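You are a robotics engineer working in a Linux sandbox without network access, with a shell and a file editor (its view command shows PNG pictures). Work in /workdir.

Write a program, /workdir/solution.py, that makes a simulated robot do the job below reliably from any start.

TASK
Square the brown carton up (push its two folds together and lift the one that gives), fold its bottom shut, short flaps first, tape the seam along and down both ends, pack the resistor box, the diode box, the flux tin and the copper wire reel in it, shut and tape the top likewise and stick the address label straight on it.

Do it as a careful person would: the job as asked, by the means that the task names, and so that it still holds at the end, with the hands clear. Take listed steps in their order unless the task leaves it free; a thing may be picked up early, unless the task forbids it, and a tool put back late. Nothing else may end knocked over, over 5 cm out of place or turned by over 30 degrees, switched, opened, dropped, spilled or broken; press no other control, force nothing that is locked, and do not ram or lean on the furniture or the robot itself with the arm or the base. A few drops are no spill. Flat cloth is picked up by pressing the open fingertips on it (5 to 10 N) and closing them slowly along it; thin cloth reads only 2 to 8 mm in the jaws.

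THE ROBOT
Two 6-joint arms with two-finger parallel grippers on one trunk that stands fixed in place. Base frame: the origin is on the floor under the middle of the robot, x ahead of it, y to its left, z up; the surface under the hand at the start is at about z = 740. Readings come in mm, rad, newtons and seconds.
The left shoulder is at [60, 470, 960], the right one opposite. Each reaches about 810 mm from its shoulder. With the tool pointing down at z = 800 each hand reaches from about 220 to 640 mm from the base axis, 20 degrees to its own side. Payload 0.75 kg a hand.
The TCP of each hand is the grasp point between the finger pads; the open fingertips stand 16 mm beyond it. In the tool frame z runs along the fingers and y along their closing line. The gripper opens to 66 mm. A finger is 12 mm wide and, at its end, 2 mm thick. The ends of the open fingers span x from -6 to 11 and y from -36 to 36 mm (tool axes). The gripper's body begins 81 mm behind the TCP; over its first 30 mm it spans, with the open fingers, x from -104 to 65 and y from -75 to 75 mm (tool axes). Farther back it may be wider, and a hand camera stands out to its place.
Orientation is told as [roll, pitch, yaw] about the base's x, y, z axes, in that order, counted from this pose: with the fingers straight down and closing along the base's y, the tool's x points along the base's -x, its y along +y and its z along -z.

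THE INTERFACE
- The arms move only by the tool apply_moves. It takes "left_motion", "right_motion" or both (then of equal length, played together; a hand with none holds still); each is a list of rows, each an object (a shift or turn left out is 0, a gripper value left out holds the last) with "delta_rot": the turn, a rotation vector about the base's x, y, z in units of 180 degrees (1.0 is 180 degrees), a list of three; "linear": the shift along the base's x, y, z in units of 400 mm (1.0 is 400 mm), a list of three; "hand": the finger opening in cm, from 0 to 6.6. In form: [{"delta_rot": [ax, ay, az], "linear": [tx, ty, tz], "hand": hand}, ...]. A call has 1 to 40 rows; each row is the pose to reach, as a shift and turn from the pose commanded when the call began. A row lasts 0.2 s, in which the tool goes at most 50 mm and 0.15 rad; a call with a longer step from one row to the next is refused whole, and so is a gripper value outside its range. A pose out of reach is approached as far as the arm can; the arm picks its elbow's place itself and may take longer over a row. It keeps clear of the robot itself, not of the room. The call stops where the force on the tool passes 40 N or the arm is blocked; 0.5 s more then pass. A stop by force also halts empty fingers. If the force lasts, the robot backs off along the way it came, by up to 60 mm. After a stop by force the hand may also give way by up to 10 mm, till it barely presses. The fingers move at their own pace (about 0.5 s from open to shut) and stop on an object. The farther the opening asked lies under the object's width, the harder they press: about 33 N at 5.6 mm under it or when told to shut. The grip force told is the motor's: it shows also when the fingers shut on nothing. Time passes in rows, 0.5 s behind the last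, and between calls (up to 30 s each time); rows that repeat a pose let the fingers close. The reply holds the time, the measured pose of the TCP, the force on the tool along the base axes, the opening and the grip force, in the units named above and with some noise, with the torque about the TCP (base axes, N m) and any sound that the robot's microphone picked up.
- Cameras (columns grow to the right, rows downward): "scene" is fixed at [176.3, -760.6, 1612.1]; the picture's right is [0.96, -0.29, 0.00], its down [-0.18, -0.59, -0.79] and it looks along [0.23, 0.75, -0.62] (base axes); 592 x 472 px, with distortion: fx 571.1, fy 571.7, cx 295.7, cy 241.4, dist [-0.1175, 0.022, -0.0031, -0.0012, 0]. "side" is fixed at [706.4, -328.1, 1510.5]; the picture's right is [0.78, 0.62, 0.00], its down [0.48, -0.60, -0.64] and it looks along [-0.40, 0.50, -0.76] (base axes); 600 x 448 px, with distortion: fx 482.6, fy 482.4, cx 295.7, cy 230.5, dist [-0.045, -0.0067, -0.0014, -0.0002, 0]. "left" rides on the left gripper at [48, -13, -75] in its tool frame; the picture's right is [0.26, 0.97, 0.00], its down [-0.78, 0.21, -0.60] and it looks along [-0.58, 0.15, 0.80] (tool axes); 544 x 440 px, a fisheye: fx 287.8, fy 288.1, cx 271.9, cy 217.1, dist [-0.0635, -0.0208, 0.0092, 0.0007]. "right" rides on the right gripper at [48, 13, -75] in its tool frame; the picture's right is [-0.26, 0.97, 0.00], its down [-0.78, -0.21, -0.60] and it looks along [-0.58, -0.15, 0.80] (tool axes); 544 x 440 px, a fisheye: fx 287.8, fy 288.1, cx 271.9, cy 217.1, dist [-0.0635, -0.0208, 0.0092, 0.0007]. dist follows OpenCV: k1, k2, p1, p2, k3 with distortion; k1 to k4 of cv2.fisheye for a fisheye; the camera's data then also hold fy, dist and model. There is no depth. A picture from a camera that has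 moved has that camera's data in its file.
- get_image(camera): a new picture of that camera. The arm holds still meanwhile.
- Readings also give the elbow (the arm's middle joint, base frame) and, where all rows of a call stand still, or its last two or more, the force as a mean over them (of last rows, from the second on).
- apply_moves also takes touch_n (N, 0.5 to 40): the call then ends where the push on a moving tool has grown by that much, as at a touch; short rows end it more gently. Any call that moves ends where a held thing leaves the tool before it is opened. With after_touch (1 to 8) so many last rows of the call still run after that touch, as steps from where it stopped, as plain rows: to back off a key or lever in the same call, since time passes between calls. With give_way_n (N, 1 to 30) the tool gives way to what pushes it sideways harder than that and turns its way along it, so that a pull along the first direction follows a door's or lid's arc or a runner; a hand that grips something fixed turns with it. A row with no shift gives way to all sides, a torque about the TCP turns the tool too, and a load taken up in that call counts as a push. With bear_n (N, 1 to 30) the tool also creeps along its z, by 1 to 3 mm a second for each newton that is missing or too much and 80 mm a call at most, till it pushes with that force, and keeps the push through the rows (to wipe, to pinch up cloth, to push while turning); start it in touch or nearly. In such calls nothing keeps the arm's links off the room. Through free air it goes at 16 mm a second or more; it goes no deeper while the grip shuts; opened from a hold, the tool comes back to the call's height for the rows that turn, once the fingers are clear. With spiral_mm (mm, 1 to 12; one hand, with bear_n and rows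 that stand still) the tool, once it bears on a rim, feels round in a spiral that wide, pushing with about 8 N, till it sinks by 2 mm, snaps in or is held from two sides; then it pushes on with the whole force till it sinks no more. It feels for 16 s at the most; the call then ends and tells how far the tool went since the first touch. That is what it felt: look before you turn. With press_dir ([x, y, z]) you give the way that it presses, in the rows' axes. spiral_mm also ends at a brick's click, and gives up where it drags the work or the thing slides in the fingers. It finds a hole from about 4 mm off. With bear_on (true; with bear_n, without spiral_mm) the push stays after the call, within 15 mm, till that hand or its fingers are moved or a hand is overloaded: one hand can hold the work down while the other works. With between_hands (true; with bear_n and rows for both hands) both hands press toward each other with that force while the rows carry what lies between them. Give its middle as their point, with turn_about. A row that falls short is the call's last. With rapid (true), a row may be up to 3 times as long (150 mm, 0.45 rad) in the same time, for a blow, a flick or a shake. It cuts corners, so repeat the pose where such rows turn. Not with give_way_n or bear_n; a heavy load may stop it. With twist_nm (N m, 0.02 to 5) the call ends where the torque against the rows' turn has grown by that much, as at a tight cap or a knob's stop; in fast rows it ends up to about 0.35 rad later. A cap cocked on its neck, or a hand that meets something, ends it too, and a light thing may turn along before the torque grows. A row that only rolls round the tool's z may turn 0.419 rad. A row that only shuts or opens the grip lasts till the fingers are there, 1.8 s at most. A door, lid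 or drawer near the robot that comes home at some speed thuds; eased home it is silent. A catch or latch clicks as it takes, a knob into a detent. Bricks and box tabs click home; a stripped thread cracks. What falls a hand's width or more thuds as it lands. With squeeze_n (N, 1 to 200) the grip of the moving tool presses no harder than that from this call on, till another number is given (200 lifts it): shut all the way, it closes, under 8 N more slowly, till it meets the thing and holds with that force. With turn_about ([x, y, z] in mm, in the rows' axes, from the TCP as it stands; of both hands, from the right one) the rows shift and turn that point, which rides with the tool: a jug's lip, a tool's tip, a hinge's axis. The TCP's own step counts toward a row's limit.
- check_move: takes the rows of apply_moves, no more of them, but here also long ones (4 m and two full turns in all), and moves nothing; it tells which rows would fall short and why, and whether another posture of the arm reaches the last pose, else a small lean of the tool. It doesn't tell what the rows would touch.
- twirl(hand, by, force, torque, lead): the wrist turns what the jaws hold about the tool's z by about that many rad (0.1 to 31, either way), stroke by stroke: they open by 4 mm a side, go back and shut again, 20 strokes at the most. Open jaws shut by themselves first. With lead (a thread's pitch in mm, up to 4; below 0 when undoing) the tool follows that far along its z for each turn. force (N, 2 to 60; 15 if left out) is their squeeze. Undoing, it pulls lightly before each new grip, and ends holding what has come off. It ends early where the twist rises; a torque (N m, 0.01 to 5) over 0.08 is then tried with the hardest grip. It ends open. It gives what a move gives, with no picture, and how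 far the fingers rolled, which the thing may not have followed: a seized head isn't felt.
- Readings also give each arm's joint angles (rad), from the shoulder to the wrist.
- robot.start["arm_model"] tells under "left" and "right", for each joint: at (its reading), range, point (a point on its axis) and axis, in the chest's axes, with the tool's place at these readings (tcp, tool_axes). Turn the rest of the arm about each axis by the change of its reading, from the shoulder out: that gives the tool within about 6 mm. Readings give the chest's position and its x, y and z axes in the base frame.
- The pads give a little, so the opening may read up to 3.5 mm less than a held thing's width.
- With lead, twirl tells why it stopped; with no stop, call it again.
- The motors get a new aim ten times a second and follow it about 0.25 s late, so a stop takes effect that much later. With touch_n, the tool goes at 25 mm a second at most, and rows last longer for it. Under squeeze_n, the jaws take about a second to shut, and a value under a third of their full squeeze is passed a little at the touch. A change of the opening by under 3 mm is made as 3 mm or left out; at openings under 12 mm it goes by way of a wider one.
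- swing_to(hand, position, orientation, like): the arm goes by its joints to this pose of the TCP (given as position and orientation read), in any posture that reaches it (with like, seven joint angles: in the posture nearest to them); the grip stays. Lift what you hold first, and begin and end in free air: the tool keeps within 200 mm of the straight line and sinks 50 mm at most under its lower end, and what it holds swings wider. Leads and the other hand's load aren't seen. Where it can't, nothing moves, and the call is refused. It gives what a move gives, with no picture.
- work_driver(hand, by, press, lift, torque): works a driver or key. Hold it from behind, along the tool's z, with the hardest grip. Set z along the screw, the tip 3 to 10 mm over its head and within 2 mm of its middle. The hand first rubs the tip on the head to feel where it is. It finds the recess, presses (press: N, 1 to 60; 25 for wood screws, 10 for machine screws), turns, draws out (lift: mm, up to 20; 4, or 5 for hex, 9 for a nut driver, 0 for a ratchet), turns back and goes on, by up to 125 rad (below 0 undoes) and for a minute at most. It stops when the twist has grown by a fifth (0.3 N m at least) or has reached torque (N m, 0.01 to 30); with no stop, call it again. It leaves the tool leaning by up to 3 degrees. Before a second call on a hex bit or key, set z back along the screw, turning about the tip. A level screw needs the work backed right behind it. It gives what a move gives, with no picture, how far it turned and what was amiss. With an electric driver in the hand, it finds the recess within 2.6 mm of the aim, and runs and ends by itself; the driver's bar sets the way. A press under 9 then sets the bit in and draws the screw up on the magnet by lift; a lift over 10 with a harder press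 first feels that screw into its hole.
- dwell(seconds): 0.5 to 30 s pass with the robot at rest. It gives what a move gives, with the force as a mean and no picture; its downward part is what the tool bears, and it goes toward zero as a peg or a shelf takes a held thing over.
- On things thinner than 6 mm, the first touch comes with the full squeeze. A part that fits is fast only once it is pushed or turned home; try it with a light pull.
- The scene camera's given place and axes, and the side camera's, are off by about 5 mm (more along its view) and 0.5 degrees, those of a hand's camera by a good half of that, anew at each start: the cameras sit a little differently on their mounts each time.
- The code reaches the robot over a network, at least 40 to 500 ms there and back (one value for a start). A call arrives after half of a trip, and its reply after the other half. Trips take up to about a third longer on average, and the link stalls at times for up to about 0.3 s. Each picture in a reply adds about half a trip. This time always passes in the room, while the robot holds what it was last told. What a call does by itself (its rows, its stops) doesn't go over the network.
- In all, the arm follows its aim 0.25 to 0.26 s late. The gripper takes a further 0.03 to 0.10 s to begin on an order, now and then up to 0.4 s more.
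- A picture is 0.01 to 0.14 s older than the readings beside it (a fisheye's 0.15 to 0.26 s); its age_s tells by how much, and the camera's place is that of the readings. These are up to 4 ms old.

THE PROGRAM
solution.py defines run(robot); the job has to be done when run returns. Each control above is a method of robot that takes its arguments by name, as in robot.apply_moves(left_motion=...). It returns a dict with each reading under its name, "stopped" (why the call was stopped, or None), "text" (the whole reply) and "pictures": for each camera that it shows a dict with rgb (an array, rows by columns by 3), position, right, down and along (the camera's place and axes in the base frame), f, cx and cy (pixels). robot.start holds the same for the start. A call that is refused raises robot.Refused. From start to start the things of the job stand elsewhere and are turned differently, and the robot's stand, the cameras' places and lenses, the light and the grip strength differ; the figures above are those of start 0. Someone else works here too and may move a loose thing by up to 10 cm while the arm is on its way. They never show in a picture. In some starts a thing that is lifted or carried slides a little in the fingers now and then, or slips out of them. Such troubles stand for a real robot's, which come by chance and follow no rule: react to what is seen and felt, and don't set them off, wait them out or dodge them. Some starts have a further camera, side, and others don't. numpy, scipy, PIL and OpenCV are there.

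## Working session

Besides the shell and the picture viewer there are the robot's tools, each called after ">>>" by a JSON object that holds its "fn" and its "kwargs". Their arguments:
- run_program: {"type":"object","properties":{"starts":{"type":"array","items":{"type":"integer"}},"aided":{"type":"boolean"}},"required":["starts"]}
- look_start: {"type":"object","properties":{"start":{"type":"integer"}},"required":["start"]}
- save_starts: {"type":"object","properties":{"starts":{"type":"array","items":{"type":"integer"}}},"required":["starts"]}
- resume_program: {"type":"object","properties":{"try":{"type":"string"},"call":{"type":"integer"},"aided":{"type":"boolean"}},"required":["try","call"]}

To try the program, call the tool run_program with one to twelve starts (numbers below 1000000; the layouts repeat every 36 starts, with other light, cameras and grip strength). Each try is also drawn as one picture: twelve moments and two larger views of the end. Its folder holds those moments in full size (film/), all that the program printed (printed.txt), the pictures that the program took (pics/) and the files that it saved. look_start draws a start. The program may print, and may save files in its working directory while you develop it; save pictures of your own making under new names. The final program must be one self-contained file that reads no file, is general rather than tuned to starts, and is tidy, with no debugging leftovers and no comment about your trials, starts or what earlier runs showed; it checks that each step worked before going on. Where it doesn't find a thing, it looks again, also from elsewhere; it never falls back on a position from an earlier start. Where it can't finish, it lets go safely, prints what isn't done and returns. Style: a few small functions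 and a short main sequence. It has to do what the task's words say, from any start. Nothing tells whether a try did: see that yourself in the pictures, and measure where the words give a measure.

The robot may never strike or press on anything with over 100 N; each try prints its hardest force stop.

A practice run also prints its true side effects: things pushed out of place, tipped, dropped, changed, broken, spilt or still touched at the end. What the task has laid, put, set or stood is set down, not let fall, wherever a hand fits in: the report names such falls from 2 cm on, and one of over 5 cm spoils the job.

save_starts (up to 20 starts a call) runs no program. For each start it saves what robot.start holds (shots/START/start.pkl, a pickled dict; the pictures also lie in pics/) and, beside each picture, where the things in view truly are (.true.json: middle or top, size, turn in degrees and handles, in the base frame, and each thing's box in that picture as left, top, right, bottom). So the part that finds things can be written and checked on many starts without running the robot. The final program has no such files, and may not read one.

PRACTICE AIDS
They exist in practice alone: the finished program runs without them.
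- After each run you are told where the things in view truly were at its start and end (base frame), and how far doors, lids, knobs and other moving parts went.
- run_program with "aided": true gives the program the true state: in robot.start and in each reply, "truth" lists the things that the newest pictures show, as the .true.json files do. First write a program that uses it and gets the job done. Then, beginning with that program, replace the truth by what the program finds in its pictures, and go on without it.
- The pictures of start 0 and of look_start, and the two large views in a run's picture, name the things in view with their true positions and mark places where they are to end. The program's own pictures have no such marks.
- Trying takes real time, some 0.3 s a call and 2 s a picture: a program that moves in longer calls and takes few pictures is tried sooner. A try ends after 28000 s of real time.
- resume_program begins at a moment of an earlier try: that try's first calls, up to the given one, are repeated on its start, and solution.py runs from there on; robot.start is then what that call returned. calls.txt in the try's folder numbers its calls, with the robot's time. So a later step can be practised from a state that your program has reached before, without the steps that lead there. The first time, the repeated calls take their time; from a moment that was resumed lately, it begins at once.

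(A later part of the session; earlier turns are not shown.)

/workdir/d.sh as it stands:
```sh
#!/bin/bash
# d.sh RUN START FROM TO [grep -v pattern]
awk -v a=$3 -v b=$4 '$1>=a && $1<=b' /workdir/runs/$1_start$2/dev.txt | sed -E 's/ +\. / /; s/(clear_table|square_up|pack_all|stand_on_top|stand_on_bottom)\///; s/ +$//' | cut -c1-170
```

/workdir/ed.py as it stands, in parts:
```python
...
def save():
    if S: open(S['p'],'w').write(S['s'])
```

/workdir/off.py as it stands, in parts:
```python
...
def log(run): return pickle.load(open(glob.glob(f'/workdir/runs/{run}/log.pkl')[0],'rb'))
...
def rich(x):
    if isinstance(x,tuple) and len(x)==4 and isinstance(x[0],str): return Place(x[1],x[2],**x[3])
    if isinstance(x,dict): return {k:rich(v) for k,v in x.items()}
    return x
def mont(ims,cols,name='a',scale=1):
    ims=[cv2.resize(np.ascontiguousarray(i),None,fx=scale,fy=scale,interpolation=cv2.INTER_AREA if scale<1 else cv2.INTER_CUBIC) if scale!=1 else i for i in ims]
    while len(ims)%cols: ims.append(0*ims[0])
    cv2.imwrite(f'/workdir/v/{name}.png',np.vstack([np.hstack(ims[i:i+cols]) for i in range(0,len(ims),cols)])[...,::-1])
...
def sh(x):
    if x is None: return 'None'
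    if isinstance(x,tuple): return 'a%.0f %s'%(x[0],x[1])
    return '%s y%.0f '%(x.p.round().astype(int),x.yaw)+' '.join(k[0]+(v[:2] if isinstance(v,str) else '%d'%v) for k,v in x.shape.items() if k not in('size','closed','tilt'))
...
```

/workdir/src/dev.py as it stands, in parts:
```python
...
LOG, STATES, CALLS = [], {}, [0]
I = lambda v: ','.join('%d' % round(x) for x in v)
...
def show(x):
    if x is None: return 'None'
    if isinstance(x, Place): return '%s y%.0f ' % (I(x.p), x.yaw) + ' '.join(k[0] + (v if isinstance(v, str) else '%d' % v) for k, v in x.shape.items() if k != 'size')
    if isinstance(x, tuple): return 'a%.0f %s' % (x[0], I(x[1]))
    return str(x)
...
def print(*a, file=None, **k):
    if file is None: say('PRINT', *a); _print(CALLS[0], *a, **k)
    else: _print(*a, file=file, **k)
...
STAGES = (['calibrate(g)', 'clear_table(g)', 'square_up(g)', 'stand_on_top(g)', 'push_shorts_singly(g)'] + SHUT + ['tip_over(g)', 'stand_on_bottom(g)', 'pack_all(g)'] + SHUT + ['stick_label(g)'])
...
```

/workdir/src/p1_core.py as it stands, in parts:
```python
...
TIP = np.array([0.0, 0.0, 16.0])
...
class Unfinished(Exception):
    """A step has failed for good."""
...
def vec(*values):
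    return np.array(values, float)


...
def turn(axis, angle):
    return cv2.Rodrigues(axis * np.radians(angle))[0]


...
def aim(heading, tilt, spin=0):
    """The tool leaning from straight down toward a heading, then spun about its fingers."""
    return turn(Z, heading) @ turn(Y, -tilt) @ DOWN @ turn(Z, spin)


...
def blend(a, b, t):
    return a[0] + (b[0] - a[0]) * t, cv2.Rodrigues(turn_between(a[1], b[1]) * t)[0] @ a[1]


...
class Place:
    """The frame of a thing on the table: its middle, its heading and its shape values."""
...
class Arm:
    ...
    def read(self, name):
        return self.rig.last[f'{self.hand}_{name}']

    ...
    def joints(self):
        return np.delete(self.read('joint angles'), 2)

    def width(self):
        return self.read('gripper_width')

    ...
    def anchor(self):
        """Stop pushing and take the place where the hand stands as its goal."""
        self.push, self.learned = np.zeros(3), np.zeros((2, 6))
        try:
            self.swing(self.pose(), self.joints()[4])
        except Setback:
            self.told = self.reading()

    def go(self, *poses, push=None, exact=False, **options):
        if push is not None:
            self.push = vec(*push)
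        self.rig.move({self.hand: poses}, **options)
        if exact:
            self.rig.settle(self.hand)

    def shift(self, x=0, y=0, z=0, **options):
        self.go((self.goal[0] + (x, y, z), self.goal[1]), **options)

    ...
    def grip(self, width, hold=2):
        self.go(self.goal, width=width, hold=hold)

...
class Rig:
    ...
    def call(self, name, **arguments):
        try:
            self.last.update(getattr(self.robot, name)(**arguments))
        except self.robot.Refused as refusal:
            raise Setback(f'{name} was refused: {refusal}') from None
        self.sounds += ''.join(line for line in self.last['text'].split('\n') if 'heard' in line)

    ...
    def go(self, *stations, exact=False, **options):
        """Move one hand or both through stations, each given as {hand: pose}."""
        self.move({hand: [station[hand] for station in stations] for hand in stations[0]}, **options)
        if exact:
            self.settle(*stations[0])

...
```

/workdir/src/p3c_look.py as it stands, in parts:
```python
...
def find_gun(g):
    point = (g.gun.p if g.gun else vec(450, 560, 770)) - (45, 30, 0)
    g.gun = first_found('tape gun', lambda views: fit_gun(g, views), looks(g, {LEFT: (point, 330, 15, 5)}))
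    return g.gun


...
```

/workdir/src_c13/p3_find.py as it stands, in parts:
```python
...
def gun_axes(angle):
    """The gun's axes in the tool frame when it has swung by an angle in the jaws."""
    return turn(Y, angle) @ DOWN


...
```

```bash
cd /workdir; grep -h "left the tool" runs/*/dev.txt | cut -c1-260 | grep -v PRINT | awk '{print}' | tail -30; grep -l "left the tool" runs/*/dev.txt; ls runs/096_start15; grep -n "left the tool" runs/096_start15/calls.txt | cut -c1-600
```

```text
217    . push_shorts_singly/crease t461 l 486,222,889 e0,0,0 F1,-1,5 w13 stopped (left hand): the held thing left the tool; the commanded pose is now the measured one 
237    . fold_shorts/crease t502 l 304,99,888 e1,2,-2 F-1,0,1 w10 stopped in row 6 (left hand): the held thing left the tool; the commanded pose is now the measured one 
233    . withdraw/release t453 l 388,460,845 e-1,0,2 F2,2,1 w18 stopped in row 11 (right hand): the held thing left the tool; the commanded pose is now the measured one 
614    . fold_shorts/crease t1476 l 479,218,815 e-2,-1,-2 F0,0,1 w12 stopped in row 1 (left hand): the held thing left the tool; the commanded pose is now the measured one 
750    . fold_shorts/crease t1505 l 478,213,814 e-1,-2,-2 F2,-1,1 w9 stopped in row 2 (left hand): the held thing left the tool; the commanded pose is now the measured one 
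122    . clear_table/park/pick t260 l 412,-58,862 e-3,-1,0 F-2,3,0 w0 stopped in row 5 (left hand): the held thing left the tool; the commanded pose is now the measured one 
317    . push_shorts_singly/crease t615 l 484,230,889 e-1,0,-3 F3,0,2 w12 stopped in row 3 (left hand): the held thing left the tool; the commanded pose is now the measured one 
336    . fold_shorts/crease t650 l 308,107,887 e1,0,-1 F1,-2,4 w9 stopped in row 4 (left hand): the held thing left the tool; the commanded pose is now the measured one 
436    . tape/put_gun_back t845 l 567,583,1071 e-1,-1,-57 F-1,-1,1 w0 stopped in row 14 (left hand): the held thing left the tool; the commanded pose is now the measured one heard: thud
695    . fold_shorts/crease t1349 l 481,217,815 e-2,-1,-2 F1,-2,1 w12 stopped in row 4 (left hand): the held thing left the tool; the commanded pose is now the measured one 
696    . fold_shorts/crease t1350 l 481,217,815 e-1,-1,0 F2,-2,3 w11 stopped (left hand): the held thing left the tool; the commanded pose is now the measured one 
715    . fold_shorts/crease t1384 l 288,112,813 e1,2,-1 F0,-1,1 w8 stopped in row 2 (left hand): the held thing left the tool; the commanded pose is now the measured one 
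275    . push_shorts_singly/crease t611 l 481,229,886 e-1,1,0 F1,-1,3 w14 stopped in row 1 (left hand): the held thing left the tool; the commanded pose is now the measured one 
382    . tape/put_gun_back t861 l 566,531,1024 e-1,-2,-7 F0,0,3 w0 stopped in row 14 (left hand): the held thing left the tool; the commanded pose is now the measured one 
236    . fold_shorts/crease t466 l 312,112,886 e1,1,0 F-1,2,-2 w10 stopped in row 3 (left hand): the held thing left the tool; the commanded pose is now the measured one 
320    . push_shorts_singly/crease t625 l 490,228,889 e-3,-1,-2 F1,0,2 w10 stopped in row 5 (left hand): the held thing left the tool; the commanded pose is now the measured one 
340    . fold_shorts/crease t662 l 308,113,888 e1,3,-2 F-1,2,1 w11 stopped in row 5 (left hand): the held thing left the tool; the commanded pose is now the measured one 
719    . fold_shorts/crease t1389 l 480,216,815 e0,-1,-2 F2,-1,2 w12 stopped in row 5 (left hand): the held thing left the tool; the commanded pose is now the measured one 
721    . fold_shorts/crease t1575 l 289,113,814 e1,1,-2 F0,2,1 w13 stopped in row 2 (left hand): the held thing left the tool; the commanded pose is now the measured one 
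278    . fold_shorts/crease t572 l 312,109,888 e0,0,-2 F-2,2,0 w12 stopped in row 2 (left hand): the held thing left the tool; the commanded pose is now the measured one 
279    . fold_shorts/crease t573 l 311,109,888 e0,0,0 F-1,1,0 w9 stopped (left hand): the held thing left the tool; the commanded pose is now the measured one 
629    . fold_shorts/crease t1318 l 480,218,813 e-2,0,0 F0,0,0 w11 stopped in row 2 (left hand): the held thing left the tool; the commanded pose is now the measured one 
268    . fold_shorts/crease t549 l 303,102,886 e0,0,0 F-1,1,0 w14 stopped in row 2 (left hand): the held thing left the tool; the commanded pose is now the measured one 
269    . fold_shorts/crease t550 l 303,102,887 e0,0,0 F-1,1,-1 w10 stopped (left hand): the held thing left the tool; the commanded pose is now the measured one 
628    . fold_shorts/crease t1289 l 473,213,812 e-4,0,1 F-1,1,1 w8 stopped in row 3 (left hand): the held thing left the tool; the commanded pose is now the measured one 
648    . fold_shorts/crease t1327 l 279,110,814 e2,2,-2 F-2,1,0 w8 stopped in row 2 (left hand): the held thing left the tool; the commanded pose is now the measured one 
269    . push_shorts_singly/crease t580 l 482,227,887 e0,-2,-1 F-4,2,0 w10 stopped in row 4 (left hand): the held thing left the tool; the commanded pose is now the measured one 
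291    . fold_shorts/crease t623 l 307,105,889 e0,1,-3 F-2,1,0 w12 stopped in row 1 (left hand): the held thing left the tool; the commanded pose is now the measured one 
632    . fold_shorts/crease t1381 l 481,217,814 e-1,-1,-1 F-2,0,0 w10 stopped in row 3 (left hand): the held thing left the tool; the commanded pose is now the measured one 
613    . fold_shorts/crease t1387 l 293,111,814 e-1,1,-1 F-1,0,1 w10 stopped in row 4 (left hand): the held thing left the tool; the commanded pose is now the measured one 
runs/085_start24/dev.txt
runs/086_start11/dev.txt
runs/086_start13/dev.txt
runs/086_start24/dev.txt
runs/086_start4/dev.txt
runs/088_start1/dev.txt
runs/089_start0/dev.txt
runs/089_start17/dev.txt
runs/089_start23/dev.txt
runs/089_start25/dev.txt
runs/089_start28/dev.txt
runs/089_start31/dev.txt
runs/089_start4/dev.txt
runs/090_start1/dev.txt
runs/090_start2/dev.txt
runs/090_start3/dev.txt
runs/090_start4/dev.txt
runs/090_start5/dev.txt
runs/090_start6/dev.txt
runs/094_start10/dev.txt
runs/094_start3/dev.txt
runs/094_start4/dev.txt
runs/094_start5/dev.txt
runs/094_start6/dev.txt
runs/094_start7/dev.txt
runs/094_start8/dev.txt
runs/094_start9/dev.txt
runs/095_start12/dev.txt
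runs/095_start13/dev.txt
runs/095_start14/dev.txt
runs/095_start15/dev.txt
runs/095_start16/dev.txt
runs/095_start17/dev.txt
runs/095_start18/dev.txt
runs/095_start19/dev.txt
runs/095_start20/dev.txt
runs/095_start21/dev.txt
runs/095_start22/dev.txt
runs/096_start0/dev.txt
runs/096_start11/dev.txt
runs/096_start15/dev.txt
runs/096_start18/dev.txt
runs/096_start21/dev.txt
runs/096_start23/dev.txt
runs/096_start25/dev.txt
runs/096_start26/dev.txt
runs/096_start27/dev.txt
runs/096_start8/dev.txt
calls.txt
dev.txt
film
film.png
log.pkl
pics
printed.txt
solution.py
states.pkl
```

```bash
cd /workdir; cat > t33.py <<'E'
from off import *
ims=[]
for s,c in ((11,440),(15,386)):
    L=log(f'096_start{s}'); es=[e for e in L if e['kind']=='gun' and e['call']>c]
    print([ (e['call'],sh(rich(e['true'])),e['T'].get('red tape gun')) for e in es[:1]])
    e0=[e for e in L if e['kind']=='gun'][1]; print(e0['T'].get('red tape gun'))
    ims+=[e0['views'][0]['picture']['rgb'],es[0]['views'][0]['picture']['rgb']]
mont(ims,2,scale=1.3)
E
python3 t33.py
```

```text
[(774, '[488 599 789] y-29 ', {'name': 'red tape gun', 'centre': [488.0, 599.0, 789.0], 'size': [307.0, 125.0, 58.0], 'yaw': -29.0, 'tilt': 90, 'foot_top_z': [676.0, 903.0], 'handles': [[407.0, 644.0, 772.0]]})]
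None
[(710, '[454 517 789] y7 ', {'name': 'red tape gun', 'centre': [454.0, 517.0, 789.0], 'size': [307.0, 125.0, 58.0], 'yaw': 7.0, 'tilt': 90, 'foot_top_z': [676.0, 903.0], 'handles': [[361.0, 506.0, 772.0]]})]
None
```

View /workdir/v/a.png

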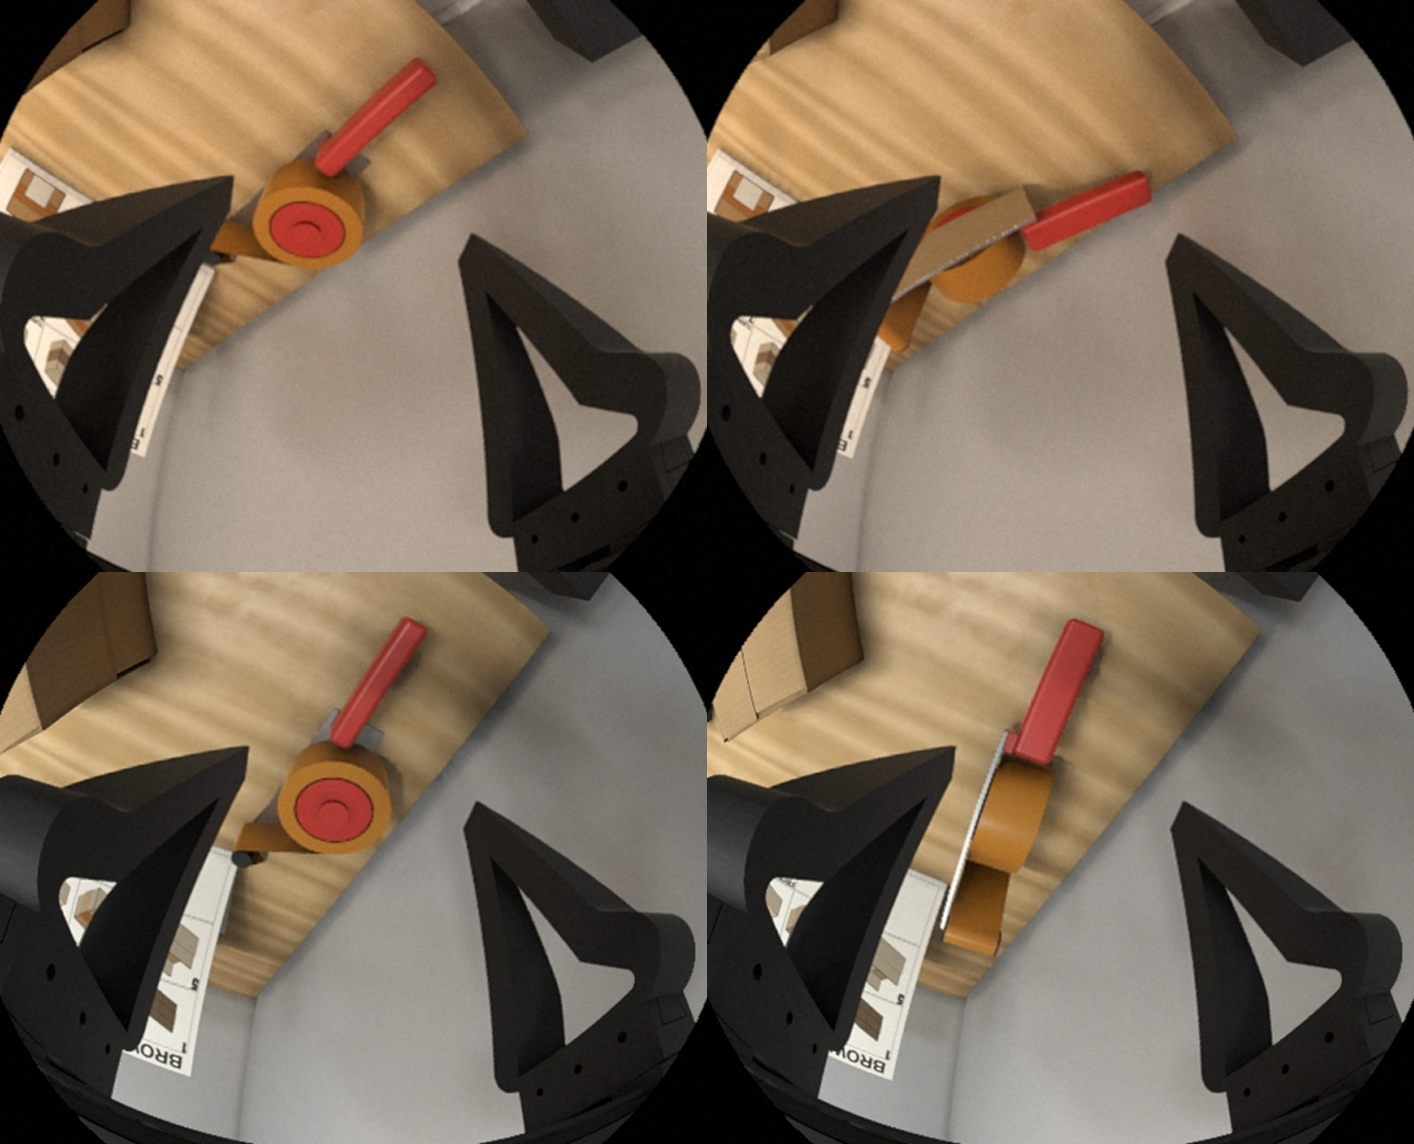

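```bash
cd /workdir; cat src/x3.py | head -20; grep -n "gun TRUE\|grip TRUE" runs/096_start11/dev.txt | cut -c1-150 | head -14; grep -n "gun TRUE\|grip TRUE" runs/096_start15/dev.txt | cut -c1-150 | head -10; sed -n '434,438p' runs/096_start11/calls.txt | cut -c1-200; grep -h "pick.*left the tool" runs/*/dev.txt | cut -c1-120; grep -h "set_down.*left the tool" runs/*/dev.txt | cut -c1-120
```

```text
def roll_tape(g, box):
    """One pass: up the far wall, along the seam and down the near wall, then cut."""
    arm, top = g.left, box.shifted(z=55)

    def pose(x, z, lean, y=0):
        """The roller's place from the middle of the top, and the gun's lean."""
        angle, roller = g.grip
        return top.pose((x, y, z), turn(Y, lean) @ np.array([-Z, X, -Y]).T @ gun_axes(angle).T, roller)

    def roll(*points, **options):
        g.sounds = ''
        arm.go(*[pose(*point) for point in points], **options)
        return g.sounds.count('rip')

    arm.lever = g.grip[1]
    roll((145, 20, 17, 100), (140, -35, 17, 45), (135, -45, 17), mm=20, exact=True)
    find_gun_in_hand(g)
    laid = roll((85, -45, 17), mm=5, hold=2)
    for z in (-30, -15, 0): laid += roll((85, z, 17), mm=3.5)
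    laid += roll((85, 20, 17), (80, 22, 17), (68, 16, 17), mm=3.5, hold=1)
34:73 clear_table/find_things/find_gun gun TRUE 433,597,769 y1  GOT 431,596,769 y2  q149 0.7s
302:381 tape/take_gun/find_gun gun TRUE 431,596,769 y2  GOT 432,591,769 y4  q151 0.6s
313:393 tape/take_gun/find_gun_in_hand grip TRUE a106 69,-34,238 GOT a107 67,-33,240 q107 0.2s
317:398 tape/take_gun/find_gun_in_hand grip TRUE a121 125,-36,213 GOT a122 124,-33,217 q112 0.2s
321:403 tape/roll_tape/find_gun_in_hand grip TRUE a121 125,-35,215 GOT a122 125,-33,215 q112 0.3s
338:421 tape/roll_tape/find_gun_in_hand grip TRUE a120 125,-32,217 GOT a119 119,-32,220 q116 0.2s
350:433 tape/put_gun_back/find_gun_in_hand grip TRUE a119 120,-51,217 GOT None q52 0.2s
351:435 tape/put_gun_back/find_gun_in_hand grip TRUE a119 120,-52,218 GOT None q52 0.2s
632:774 tape/take_gun/find_gun gun TRUE 488,599,789 y-29  GOT None q11 0.6s
634:777 tape/take_gun/find_gun gun TRUE 488,599,789 y-29  GOT None q12 0.7s
636:782 tape/take_gun/find_gun gun TRUE 432,591,769 y4  GOT None q12 0.7s
663:822 tape/take_gun/find_gun gun TRUE 488,599,789 y-29  GOT None q12 0.6s
665:825 tape/take_gun/find_gun gun TRUE 488,599,789 y-29  GOT None q11 0.6s
667:828 tape/take_gun/find_gun gun TRUE 488,599,789 y-29  GOT None q12 0.6s
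34:73 clear_table/find_things/find_gun gun TRUE 437,544,769 y-1  GOT 435,544,769 y-0  q149 0.7s
257:334 tape/take_gun/find_gun gun TRUE 435,544,769 y-0  GOT 435,542,769 y1  q153 0.7s
268:346 tape/take_gun/find_gun_in_hand grip TRUE a118 116,-37,222 GOT a118 114,-34,221 q122 0.2s
272:351 tape/roll_tape/find_gun_in_hand grip TRUE a118 116,-37,221 GOT a118 114,-35,222 q108 0.3s
289:369 tape/roll_tape/find_gun_in_hand grip TRUE a118 116,-38,221 GOT a117 113,-32,227 q105 0.2s
301:381 tape/put_gun_back/find_gun_in_hand grip TRUE a117 114,-43,225 GOT a119 117,-36,227 q94 0.3s
572:710 tape/take_gun/find_gun gun TRUE 454,517,789 y7  GOT None q12 0.6s
574:713 tape/take_gun/find_gun gun TRUE 454,517,789 y7  GOT None q14 0.6s
576:716 tape/take_gun/find_gun gun TRUE 454,517,789 y7  GOT None q11 0.7s
601:754 tape/take_gun/find_gun gun TRUE 454,517,789 y7  GOT None q12 0.7s
434 841.2 s dwell
435 841.3 s get_image
436 845.3 s apply_moves
437 846.1 s swing_to
438 846.8 s swing_to
552    . pack_all/pack/pick t1131 l 449,-94,868 e2,1,-6 F2,-4,0 w0 stopped in row 4 (left hand): the held thing left the
519    . pack_all/pack_goods/pack/pick t1065 l 403,-80,864 e0,-3,-2 F-4,6,-2 w0 stopped in row 5 (left hand): the held t
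584    . pack_all/pack_goods/pack/pick t1198 l 384,-23,869 e-1,-1,-3 F0,0,0 w0 stopped in row 4 (left hand): the held th
122    . clear_table/park/pick t260 l 412,-58,862 e-3,-1,0 F-2,3,0 w0 stopped in row 5 (left hand): the held thing left 
```

```bash
cd /workdir; cat > src/x4.py <<'E'
def gun_in_tool(g):
    g.call('get_image', camera=LEFT); t = {t['name']: t for t in g.last['truth']}.get('red tape gun')
    if not t: return 'unseen'
    p, R = g.left.pose(); return 'c %s h %s world %s w%.1f f%.0f' % (I((vec(*t['centre']) - p) @ R), I((vec(*t['handles'][0]) - p) @ R), I(t['centre']), g.left.width(), g.left.read('finger_force'))
def expt(g):
    arm = g.left; arm.weight = 4.5
    for a in g.arms.values(): a.q = a.joints()
    for a in g.arms.values(): a.anchor()
    home = Place((432, 591, 769), 4); angle, roller = 119, vec(119, -32, 220)
    reach, steep = gun_axes(angle).T @ (roller - TIP), max(76, angle - 47)
    def pose(slope, up=0):
        tip = vec(160, -51, up - 29) + turn(Y, slope) @ (vec(-11, 0, 29) - reach)
        return home.pose(np.maximum(tip, (-200, -200, -20)), aim(0, (angle - steep) * min(1, slope / 60)))
    a = arm.goal; print(gun_in_tool(g))
    for t in np.linspace(0, 1, 7)[1:]:
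        arm.go(blend(a, pose(steep, 100), t), mm=20); print(gun_in_tool(g))
    for up in (75, 50, 25):
        arm.go(pose(steep, up), mm=20); print(gun_in_tool(g))
    raise Unfinished('end')
STAGES[7] = 'expt(g)'
E
python3 mk.py quit=1 resume=096_start11:7 x=x4
```

```text
resume 096_start11 call 361
```

>>> {"fn": "resume_program", "kwargs": {"try": "096_start11", "call": 435, "aided": true}}

```text
start 11: the program ran to its end; ended at 851 s after 16 calls; force stops 0; side effects: none; picture: runs/097_start11/film.png
truly, at the start (base frame, mm): resistor box middle [330.0, 131.0, 755.0], turned -6.0 degrees; brown carton inside top [471.0, 393.0, 818.0], turned -90.0 degrees; diode box middle [440.0, 62.0, 754.0], turned 129.0 degrees; flux tin middle [408.0, -56.0, 753.0], turned -114.0 degrees; copper wire reel middle [310.0, -6.0, 756.0], turned -13.0 degrees; address label middle [550.0, 47.0, 815.0], turned -80.0 degrees; black banana plug middle [329.0, -142.0, 746.0], turned 90.0 degrees; blue banana plug middle [391.0, -139.0, 746.0], turned 90.0 degrees; green banana plug middle [298.0, -175.0, 746.0], turned 90.0 degrees; red banana plug middle [360.0, -177.0, 746.0], turned 90.0 degrees; yellow banana plug middle [422.0, -173.0, 746.0], turned 90.0 degrees; brown carton front bottom flap middle [426.0, 392.0, 742.0], turned to 0.0 degrees (shut 90.0, open 0.0); brown carton right bottom flap middle [432.0, 207.0, 744.0], turned to -0.0 degrees (shut 90.0, open 0.0); brown carton left bottom flap middle [430.0, 428.0, 748.0], turned to 0.0 degrees (shut 90.0, open 0.0); brown carton back bottom flap middle [427.0, 243.0, 751.0], turned to 0.0 degrees (shut 90.0, open 0.0); label feeder middle [575.0, 51.0, 777.0], turned -80.0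 degrees
truly, at the end (base frame, mm): brown carton middle [426.0, 128.0, 866.0], turned 34.0 degrees; resistor box middle [338.0, -75.0, 755.0], turned 0.0 degrees; brown carton inside top [382.0, 191.0, 911.0], turned 34.0 degrees; diode box middle [449.0, -4.0, 754.0], turned 150.0 degrees; flux tin middle [481.0, -78.0, 753.0], turned -55.0 degrees; copper wire reel middle [310.0, -6.0, 756.0], turned -13.0 degrees; address label middle [550.0, 47.0, 815.0], turned -80.0 degrees; green banana plug middle [298.0, -175.0, 746.0], turned 90.0 degrees; red banana plug middle [360.0, -177.0, 746.0], turned 90.0 degrees; black banana plug middle [329.0, -142.0, 746.0], turned 90.0 degrees; red tape gun middle [545.0, 634.0, 767.0], turned 1.0 degrees; yellow banana plug middle [422.0, -173.0, 746.0], turned 90.0 degrees; blue banana plug middle [391.0, -139.0, 746.0], turned 90.0 degrees; carton leaflet middle [778.0, 380.0, 873.0], turned -87.0 degrees; brown carton right wall middle [477.0, 256.0, 866.0], turned to 87.4 degrees (shut 90.0, open 0.0); brown carton right bottom flap middle [445.0, 236.0, 910.0], turned to 95.4 degrees (shut 90.0, open 0.0)
truly, parts that move: brown carton front bottom flap turns from 90 (shut) to 0 (open) degrees: 0 at the start, -1.4 to 90.6 on the way, 90.6 at the end; brown carton right bottom flap turns from 90 (shut) to 0 (open) degrees: -0 at the start, -0 to 161.4 on the way, 95.4 at the end; brown carton left bottom flap turns from 90 (shut) to 0 (open) degrees: 0 at the start, 0 to 167.8 on the way, 100.4 at the end; brown carton back bottom flap turns from 90 (shut) to 0 (open) degrees: 0 at the start, -6.6 to 90.5 on the way, 90.2 at the end; brown carton right wall turns from 90 (shut) to 0 (open) degrees: 2 at the start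, 2 to 135 on the way, 87.4 at the end; brown carton left wall turns from 90 (shut) to 0 (open) degrees: 2 at the start, 2 to 135 on the way, 87.4 at the end; brown carton back wall turns from 90 (shut) to 0 (open) degrees: 178 at the start, 45 to 178 on the way, 92.6 at the end; brown carton left top flap turns from 90 (shut) to 0 (open) degrees: 0 at the start, 0 to 0 on the way, 0 at the end
364 c 52,10,96 h 6,-1,14 world 454,400,1084 w22.2 f32
366 c 53,11,96 h 6,0,14 world 476,433,1072 w22.2 f32
368 c 54,12,95 h 5,0,14 world 497,464,1054 w22.0 f32
370 c 56,14,94 h 6,1,14 world 517,500,1039 w22.0 f32
372 c 55,14,94 h 5,1,15 world 537,532,1025 w22.0 f32
374 c 55,15,95 h 5,1,14 world 558,564,1010 w22.0 f32
377 Not done: stopped in row 2 (left hand): the held thing left the tool; the commanded pose is now the measured one stage 7
```

```bash
cd /workdir; ls runs/097_start11/film; python3 - <<'E'
from PIL import Image
im=Image.open('/workdir/runs/097_start11/film.png'); print(im.size)
w,h=im.size; im.crop((0,h-h*45//100,w,h)).save('/workdir/v/a.png')
E
```

```text
00_0s.png
01_25s.png
02_65s.png
03_95s.png
04_129s.png
05_165s.png
06_264s.png
07_340s.png
08_422s.png
09_524s.png
10_725s.png
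11_851s.png
(1280, 1000)
```

View /workdir/v/a.png

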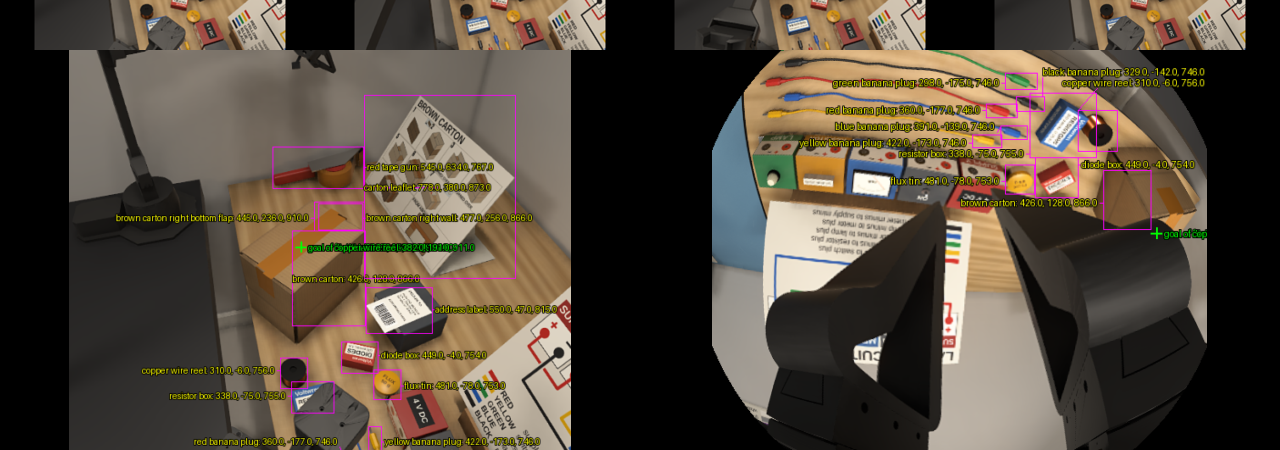

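```bash
cd /workdir; cat > src/x4.py <<'E'
import os
def expt(g):
    arm = g.left; arm.weight = 4.5; rng = np.random.default_rng(int.from_bytes(os.urandom(4), 'little'))
    for a in g.arms.values(): a.q = a.joints()
    for a in g.arms.values(): a.anchor()
    home = g.gun_home = g.gun = Place((440 + rng.uniform(-10, 40), 585 + rng.uniform(-20, 10), 769), rng.uniform(-5, 5)); angle, roller = 119, vec(119, -32, 220)
    reach, steep = gun_axes(angle).T @ (roller - TIP), max(76, angle - 47)
    def pose(slope, up=0):
        tip = vec(160, -51, up - 29) + turn(Y, slope) @ (vec(-11, 0, 29) - reach)
        return home.pose(np.maximum(tip, (-200, -200, -20)), aim(0, (angle - steep) * min(1, slope / 60)))
    try: arm.go(pose(steep, 100), pose(steep, 25), mm=20, exact=True); print('no drop'); arm.grip(40)
    except Setback as why: print(why)
    arm.weight = 0; arm.shift(z=60)
    try: find_gun(g)
    except Setback: pass
    print(show(home), LOG[-1]['T'].get('red tape gun'))
    raise Unfinished('end')
STAGES[7] = 'expt(g)'
E
python3 mk.py quit=1 resume=096_start11:7 x=x4
```

```text
resume 096_start11 call 361
```

>>> {"fn": "resume_program", "kwargs": {"try": "096_start11", "call": 435, "aided": true}}

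```text
start 11: the program ran to its end; ended at 859 s after 13 calls; force stops 0; side effects: none; picture: runs/098_start11/film.png
truly, at the start (base frame, mm): resistor box middle [330.0, 131.0, 755.0], turned -6.0 degrees; brown carton inside top [471.0, 393.0, 818.0], turned -90.0 degrees; diode box middle [440.0, 62.0, 754.0], turned 129.0 degrees; flux tin middle [408.0, -56.0, 753.0], turned -114.0 degrees; copper wire reel middle [310.0, -6.0, 756.0], turned -13.0 degrees; address label middle [550.0, 47.0, 815.0], turned -80.0 degrees; black banana plug middle [329.0, -142.0, 746.0], turned 90.0 degrees; blue banana plug middle [391.0, -139.0, 746.0], turned 90.0 degrees; green banana plug middle [298.0, -175.0, 746.0], turned 90.0 degrees; red banana plug middle [360.0, -177.0, 746.0], turned 90.0 degrees; yellow banana plug middle [422.0, -173.0, 746.0], turned 90.0 degrees; brown carton front bottom flap middle [426.0, 392.0, 742.0], turned to 0.0 degrees (shut 90.0, open 0.0); brown carton right bottom flap middle [432.0, 207.0, 744.0], turned to -0.0 degrees (shut 90.0, open 0.0); brown carton left bottom flap middle [430.0, 428.0, 748.0], turned to 0.0 degrees (shut 90.0, open 0.0); brown carton back bottom flap middle [427.0, 243.0, 751.0], turned to 0.0 degrees (shut 90.0, open 0.0); label feeder middle [575.0, 51.0, 777.0], turned -80.0 degrees
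truly, at the end (base frame, mm): brown carton middle [426.0, 128.0, 866.0], turned 34.0 degrees; resistor box middle [338.0, -75.0, 755.0], turned 0.0 degrees; brown carton inside top [382.0, 191.0, 911.0], turned 34.0 degrees; diode box middle [449.0, -4.0, 754.0], turned 150.0 degrees; flux tin middle [481.0, -78.0, 753.0], turned -55.0 degrees; copper wire reel middle [310.0, -6.0, 756.0], turned -13.0 degrees; address label middle [550.0, 47.0, 815.0], turned -80.0 degrees; brown carton back wall middle [345.0, 258.0, 866.0], turned to 92.6 degrees (shut 90.0, open 0.0); brown carton back bottom flap middle [366.0, 227.0, 917.0], turned to 90.2 degrees (shut 90.0, open 0.0); brown carton right bottom flap middle [445.0, 236.0, 910.0], turned to 95.4 degrees (shut 90.0, open 0.0); green banana plug middle [298.0, -175.0, 746.0], turned 90.0 degrees; red banana plug middle [360.0, -177.0, 746.0], turned 90.0 degrees; brown carton right wall middle [477.0, 256.0, 866.0], turned to 87.4 degrees (shut 90.0, open 0.0); red tape gun middle [504.0, 450.0, 769.0], turned -36.0 degrees; black banana plug middle [329.0, -142.0, 746.0], turned 90.0 degrees; yellow banana plug middle [422.0, -173.0, 746.0], turned 90.0 degrees
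truly, parts that move: brown carton front bottom flap turns from 90 (shut) to 0 (open) degrees: 0 at the start, 0 to 0 on the way, 0 at the end; brown carton right bottom flap turns from 90 (shut) to 0 (open) degrees: -0 at the start, -0 to 95.4 on the way, 95.4 at the end; brown carton left bottom flap turns from 90 (shut) to 0 (open) degrees: 0 at the start, 0 to 0 on the way, 0 at the end; brown carton back bottom flap turns from 90 (shut) to 0 (open) degrees: 0 at the start, 0 to 90.2 on the way, 90.2 at the end; brown carton right wall turns from 90 (shut) to 0 (open) degrees: 87.4 at the start, 87.4 to 87.4 on the way, 87.4 at the end; brown carton back wall turns from 90 (shut) to 0 (open) degrees: 92.6 at the start, 92.6 to 92.6 on the way, 92.6 at the end; brown carton back top flap turns from 90 (shut) to 0 (open) degrees: -0.8 at the start, -0.8 to -0.8 on the way, -0.8 at the end
366 no drop
374 431,576,769 y-5  {'name': 'red tape gun', 'centre': [504.0, 450.0, 769.0], 'size': [307.0, 125.0, 58.0], 'yaw': -36.0, 'tilt': 0, 'foot_top_z': [740.0, 798.0], 'handles': [[418.0, 491.0, 769.0]]}
374 Not done: end stage 7
```

>>> {"fn": "resume_program", "kwargs": {"try": "096_start11", "call": 435, "aided": true}}

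```text
start 11: the program ran to its end; ended at 863 s after 22 calls; force stops 0; side effects: none; picture: runs/099_start11/film.png
truly, at the start (base frame, mm): resistor box middle [330.0, 131.0, 755.0], turned -6.0 degrees; brown carton inside top [471.0, 393.0, 818.0], turned -90.0 degrees; diode box middle [440.0, 62.0, 754.0], turned 129.0 degrees; flux tin middle [408.0, -56.0, 753.0], turned -114.0 degrees; copper wire reel middle [310.0, -6.0, 756.0], turned -13.0 degrees; address label middle [550.0, 47.0, 815.0], turned -80.0 degrees; black banana plug middle [329.0, -142.0, 746.0], turned 90.0 degrees; blue banana plug middle [391.0, -139.0, 746.0], turned 90.0 degrees; green banana plug middle [298.0, -175.0, 746.0], turned 90.0 degrees; red banana plug middle [360.0, -177.0, 746.0], turned 90.0 degrees; yellow banana plug middle [422.0, -173.0, 746.0], turned 90.0 degrees; brown carton front bottom flap middle [426.0, 392.0, 742.0], turned to 0.0 degrees (shut 90.0, open 0.0); brown carton right bottom flap middle [432.0, 207.0, 744.0], turned to -0.0 degrees (shut 90.0, open 0.0); brown carton left bottom flap middle [430.0, 428.0, 748.0], turned to 0.0 degrees (shut 90.0, open 0.0); brown carton back bottom flap middle [427.0, 243.0, 751.0], turned to 0.0 degrees (shut 90.0, open 0.0); label feeder middle [575.0, 51.0, 777.0], turned -80.0 degrees
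truly, at the end (base frame, mm): brown carton middle [426.0, 128.0, 866.0], turned 34.0 degrees; resistor box middle [338.0, -75.0, 755.0], turned 0.0 degrees; brown carton inside top [382.0, 191.0, 911.0], turned 34.0 degrees; diode box middle [449.0, -4.0, 754.0], turned 150.0 degrees; flux tin middle [481.0, -78.0, 753.0], turned -55.0 degrees; copper wire reel middle [310.0, -6.0, 756.0], turned -13.0 degrees; address label middle [550.0, 47.0, 815.0], turned -80.0 degrees; brown carton back wall middle [345.0, 258.0, 866.0], turned to 92.6 degrees (shut 90.0, open 0.0); green banana plug middle [298.0, -175.0, 746.0], turned 90.0 degrees; brown carton back bottom flap middle [366.0, 227.0, 917.0], turned to 90.2 degrees (shut 90.0, open 0.0); red banana plug middle [360.0, -177.0, 746.0], turned 90.0 degrees; black banana plug middle [329.0, -142.0, 746.0], turned 90.0 degrees; brown carton right bottom flap middle [445.0, 236.0, 910.0], turned to 95.4 degrees (shut 90.0, open 0.0); yellow banana plug middle [422.0, -173.0, 746.0], turned 90.0 degrees; blue banana plug middle [391.0, -139.0, 746.0], turned 90.0 degrees; brown carton right wall middle [477.0, 256.0, 866.0], turned to 87.4 degrees (shut 90.0, open 0.0)
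truly, parts that move: brown carton front bottom flap turns from 90 (shut) to 0 (open) degrees: 0 at the start, 0 to 0 on the way, 0 at the end; brown carton right bottom flap turns from 90 (shut) to 0 (open) degrees: -0 at the start, -0 to 95.4 on the way, 95.4 at the end; brown carton left bottom flap turns from 90 (shut) to 0 (open) degrees: 0 at the start, 0 to 0 on the way, 0 at the end; brown carton back bottom flap turns from 90 (shut) to 0 (open) degrees: 0 at the start, 0 to 90.2 on the way, 90.2 at the end; brown carton right wall turns from 90 (shut) to 0 (open) degrees: 87.4 at the start, 87.4 to 87.4 on the way, 87.4 at the end; brown carton back wall turns from 90 (shut) to 0 (open) degrees: 92.6 at the start, 92.6 to 92.6 on the way, 92.6 at the end; brown carton back top flap turns from 90 (shut) to 0 (open) degrees: -0.8 at the start, -0.8 to -0.8 on the way, -0.8 at the end
366 no drop
383 443,581,769 y-4  None
383 Not done: end stage 7
```

>>> {"fn": "resume_program", "kwargs": {"try": "096_start11", "call": 435, "aided": true}}

```text
start 11: the program ran to its end; ended at 862 s after 19 calls; force stops 0; side effects: none; picture: runs/100_start11/film.png
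truly, at the start (base frame, mm): resistor box middle [330.0, 131.0, 755.0], turned -6.0 degrees; brown carton inside top [471.0, 393.0, 818.0], turned -90.0 degrees; diode box middle [440.0, 62.0, 754.0], turned 129.0 degrees; flux tin middle [408.0, -56.0, 753.0], turned -114.0 degrees; copper wire reel middle [310.0, -6.0, 756.0], turned -13.0 degrees; address label middle [550.0, 47.0, 815.0], turned -80.0 degrees; black banana plug middle [329.0, -142.0, 746.0], turned 90.0 degrees; blue banana plug middle [391.0, -139.0, 746.0], turned 90.0 degrees; green banana plug middle [298.0, -175.0, 746.0], turned 90.0 degrees; red banana plug middle [360.0, -177.0, 746.0], turned 90.0 degrees; yellow banana plug middle [422.0, -173.0, 746.0], turned 90.0 degrees; brown carton front bottom flap middle [426.0, 392.0, 742.0], turned to 0.0 degrees (shut 90.0, open 0.0); brown carton right bottom flap middle [432.0, 207.0, 744.0], turned to -0.0 degrees (shut 90.0, open 0.0); brown carton left bottom flap middle [430.0, 428.0, 748.0], turned to 0.0 degrees (shut 90.0, open 0.0); brown carton back bottom flap middle [427.0, 243.0, 751.0], turned to 0.0 degrees (shut 90.0, open 0.0); label feeder middle [575.0, 51.0, 777.0], turned -80.0 degrees
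truly, at the end (base frame, mm): brown carton middle [426.0, 128.0, 866.0], turned 34.0 degrees; resistor box middle [338.0, -75.0, 755.0], turned 0.0 degrees; brown carton inside top [382.0, 191.0, 911.0], turned 34.0 degrees; diode box middle [449.0, -4.0, 754.0], turned 150.0 degrees; flux tin middle [481.0, -78.0, 753.0], turned -55.0 degrees; copper wire reel middle [310.0, -6.0, 756.0], turned -13.0 degrees; address label middle [550.0, 47.0, 815.0], turned -80.0 degrees; brown carton back wall middle [345.0, 258.0, 866.0], turned to 92.6 degrees (shut 90.0, open 0.0); brown carton back bottom flap middle [366.0, 227.0, 917.0], turned to 90.2 degrees (shut 90.0, open 0.0); green banana plug middle [298.0, -175.0, 746.0], turned 90.0 degrees; red banana plug middle [360.0, -177.0, 746.0], turned 90.0 degrees; black banana plug middle [329.0, -142.0, 746.0], turned 90.0 degrees; brown carton right bottom flap middle [445.0, 236.0, 910.0], turned to 95.4 degrees (shut 90.0, open 0.0); brown carton back top flap middle [344.0, 259.0, 778.0], turned to -0.8 degrees (shut 90.0, open 0.0); yellow banana plug middle [422.0, -173.0, 746.0], turned 90.0 degrees; blue banana plug middle [391.0, -139.0, 746.0], turned 90.0 degrees
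truly, parts that move: brown carton front bottom flap turns from 90 (shut) to 0 (open) degrees: 0 at the start, 0 to 90.6 on the way, 90.6 at the end; brown carton right bottom flap turns from 90 (shut) to 0 (open) degrees: -0 at the start, -0 to 95.4 on the way, 95.4 at the end; brown carton left bottom flap turns from 90 (shut) to 0 (open) degrees: 0 at the start, 0 to 0 on the way, 0 at the end; brown carton back bottom flap turns from 90 (shut) to 0 (open) degrees: 0 at the start, 0 to 90.2 on the way, 90.2 at the end; brown carton right wall turns from 90 (shut) to 0 (open) degrees: 87.4 at the start, 87.4 to 87.4 on the way, 87.4 at the end; brown carton back wall turns from 90 (shut) to 0 (open) degrees: 92.6 at the start, 92.6 to 92.6 on the way, 92.6 at the end; brown carton back top flap turns from 90 (shut) to 0 (open) degrees: -0.8 at the start, -0.8 to -0.8 on the way, -0.8 at the end
365 no drop
380 461,589,769 y1  None
380 Not done: end stage 7
```

>>> {"fn": "resume_program", "kwargs": {"try": "096_start11", "call": 435, "aided": true}}

```text
start 11: the program ran to its end; ended at 863 s after 17 calls; force stops 0; side effects: none; picture: runs/101_start11/film.png
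truly, at the start (base frame, mm): resistor box middle [330.0, 131.0, 755.0], turned -6.0 degrees; brown carton inside top [471.0, 393.0, 818.0], turned -90.0 degrees; diode box middle [440.0, 62.0, 754.0], turned 129.0 degrees; flux tin middle [408.0, -56.0, 753.0], turned -114.0 degrees; copper wire reel middle [310.0, -6.0, 756.0], turned -13.0 degrees; address label middle [550.0, 47.0, 815.0], turned -80.0 degrees; black banana plug middle [329.0, -142.0, 746.0], turned 90.0 degrees; blue banana plug middle [391.0, -139.0, 746.0], turned 90.0 degrees; green banana plug middle [298.0, -175.0, 746.0], turned 90.0 degrees; red banana plug middle [360.0, -177.0, 746.0], turned 90.0 degrees; yellow banana plug middle [422.0, -173.0, 746.0], turned 90.0 degrees; brown carton front bottom flap middle [426.0, 392.0, 742.0], turned to 0.0 degrees (shut 90.0, open 0.0); brown carton right bottom flap middle [432.0, 207.0, 744.0], turned to -0.0 degrees (shut 90.0, open 0.0); brown carton left bottom flap middle [430.0, 428.0, 748.0], turned to 0.0 degrees (shut 90.0, open 0.0); brown carton back bottom flap middle [427.0, 243.0, 751.0], turned to 0.0 degrees (shut 90.0, open 0.0); label feeder middle [575.0, 51.0, 777.0], turned -80.0 degrees
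truly, at the end (base frame, mm): brown carton middle [426.0, 128.0, 866.0], turned 34.0 degrees; resistor box middle [338.0, -75.0, 755.0], turned 0.0 degrees; brown carton inside top [382.0, 191.0, 911.0], turned 34.0 degrees; diode box middle [449.0, -4.0, 754.0], turned 150.0 degrees; flux tin middle [481.0, -78.0, 753.0], turned -55.0 degrees; copper wire reel middle [310.0, -6.0, 756.0], turned -13.0 degrees; address label middle [550.0, 47.0, 815.0], turned -80.0 degrees; brown carton back wall middle [345.0, 258.0, 866.0], turned to 92.6 degrees (shut 90.0, open 0.0); brown carton back bottom flap middle [366.0, 227.0, 917.0], turned to 90.2 degrees (shut 90.0, open 0.0); green banana plug middle [298.0, -175.0, 746.0], turned 90.0 degrees; red banana plug middle [360.0, -177.0, 746.0], turned 90.0 degrees; brown carton right bottom flap middle [445.0, 236.0, 910.0], turned to 95.4 degrees (shut 90.0, open 0.0); black banana plug middle [329.0, -142.0, 746.0], turned 90.0 degrees; brown carton right wall middle [477.0, 256.0, 866.0], turned to 87.4 degrees (shut 90.0, open 0.0); yellow banana plug middle [422.0, -173.0, 746.0], turned 90.0 degrees; red tape gun middle [523.0, 464.0, 769.0], turned -66.0 degrees
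truly, parts that move: brown carton front bottom flap turns from 90 (shut) to 0 (open) degrees: 0 at the start, 0 to 0 on the way, 0 at the end; brown carton right bottom flap turns from 90 (shut) to 0 (open) degrees: -0 at the start, -0 to 95.4 on the way, 95.4 at the end; brown carton left bottom flap turns from 90 (shut) to 0 (open) degrees: 0 at the start, 0 to 0 on the way, 0 at the end; brown carton back bottom flap turns from 90 (shut) to 0 (open) degrees: 0 at the start, 0 to 90.2 on the way, 90.2 at the end; brown carton right wall turns from 90 (shut) to 0 (open) degrees: 87.4 at the start, 87.4 to 87.4 on the way, 87.4 at the end; brown carton back wall turns from 90 (shut) to 0 (open) degrees: 92.6 at the start, 92.6 to 92.6 on the way, 92.6 at the end; brown carton back top flap turns from 90 (shut) to 0 (open) degrees: -0.8 at the start, -0.8 to -0.8 on the way, -0.8 at the end
367 no drop
378 452,573,769 y-3  {'name': 'red tape gun', 'centre': [523.0, 464.0, 769.0], 'size': [307.0, 125.0, 58.0], 'yaw': -66.0, 'tilt': 0, 'foot_top_z': [740.0, 798.0], 'handles': [[469.0, 542.0, 769.0]]}
378 Not done: end stage 7
```

```bash
cd /workdir; sed -i 's/Place((440 + rng.uniform(-10, 40), 585 + rng.uniform(-20, 10), 769), rng.uniform(-5, 5))/Place((432, 591, 769), 4)/; s/; arm.grip(40)/; raise Unfinished("held")/' src/x4.py; python3 mk.py quit=1 resume=096_start11:7 x=x4; ./d.sh 097 11 372 380; ./d.sh 100 11 360 368; python3 - <<'E'
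from PIL import Image
ims=[Image.open(f'/workdir/runs/{r}_start11/film.png').crop((0,600,640,1000)) for r in ('099','100')]
o=Image.new('RGB',(1280,400)); o.paste(ims[0],(0,0)); o.paste(ims[1],(640,0)); o.save('/workdir/v/a.png')
E
```

```text
resume 096_start11 call 361
372 PRINT c 55,14,94 h 5,1,15 world 537,532,1025 w22.0 f32
373  t848 l 545,549,1105 e2,1,-2 F0,0,-1 w22
374 PRINT c 55,15,95 h 5,1,14 world 558,564,1010 w22.0 f32
375  t849 l 567,581,1099 e0,0,-11 F-1,0,-1 w0 stopped in row 2 (left hand): the held thing left the tool; the commanded pose is now the measured one heard: thud
376  t850 l 569,581,1101 e-2,0,-2 F1,0,-1 w0
377  t851 r 287,-302,1026 e0,0,0 F0,0,-1 w20
377 PRINT Not done: stopped in row 2 (left hand): the held thing left the tool; the commanded pose is now the measured one stage 7
361 STAGE 7 expt(g) t841
362  t842 l 447,393,1180 e-1,0,-1 F0,0,-4 w22
363  t842 r 287,-302,1026 e0,0,0 F0,0,-1 w20
364  t846 l 596,575,1016 e-1,-1,-3 F1,0,-2 w22
365  t847 l 595,573,1012 e0,1,1 F1,1,-2 w22
365 PRINT no drop
366  t849 l 595,573,1012 e0,0,1 F1,1,1 w40
367  t850 l 594,571,1072 e1,2,1 F0,0,-2 w40
368 find_gun t852 l 339,514,980 e-1,0,2 F4,1,0 w66
```

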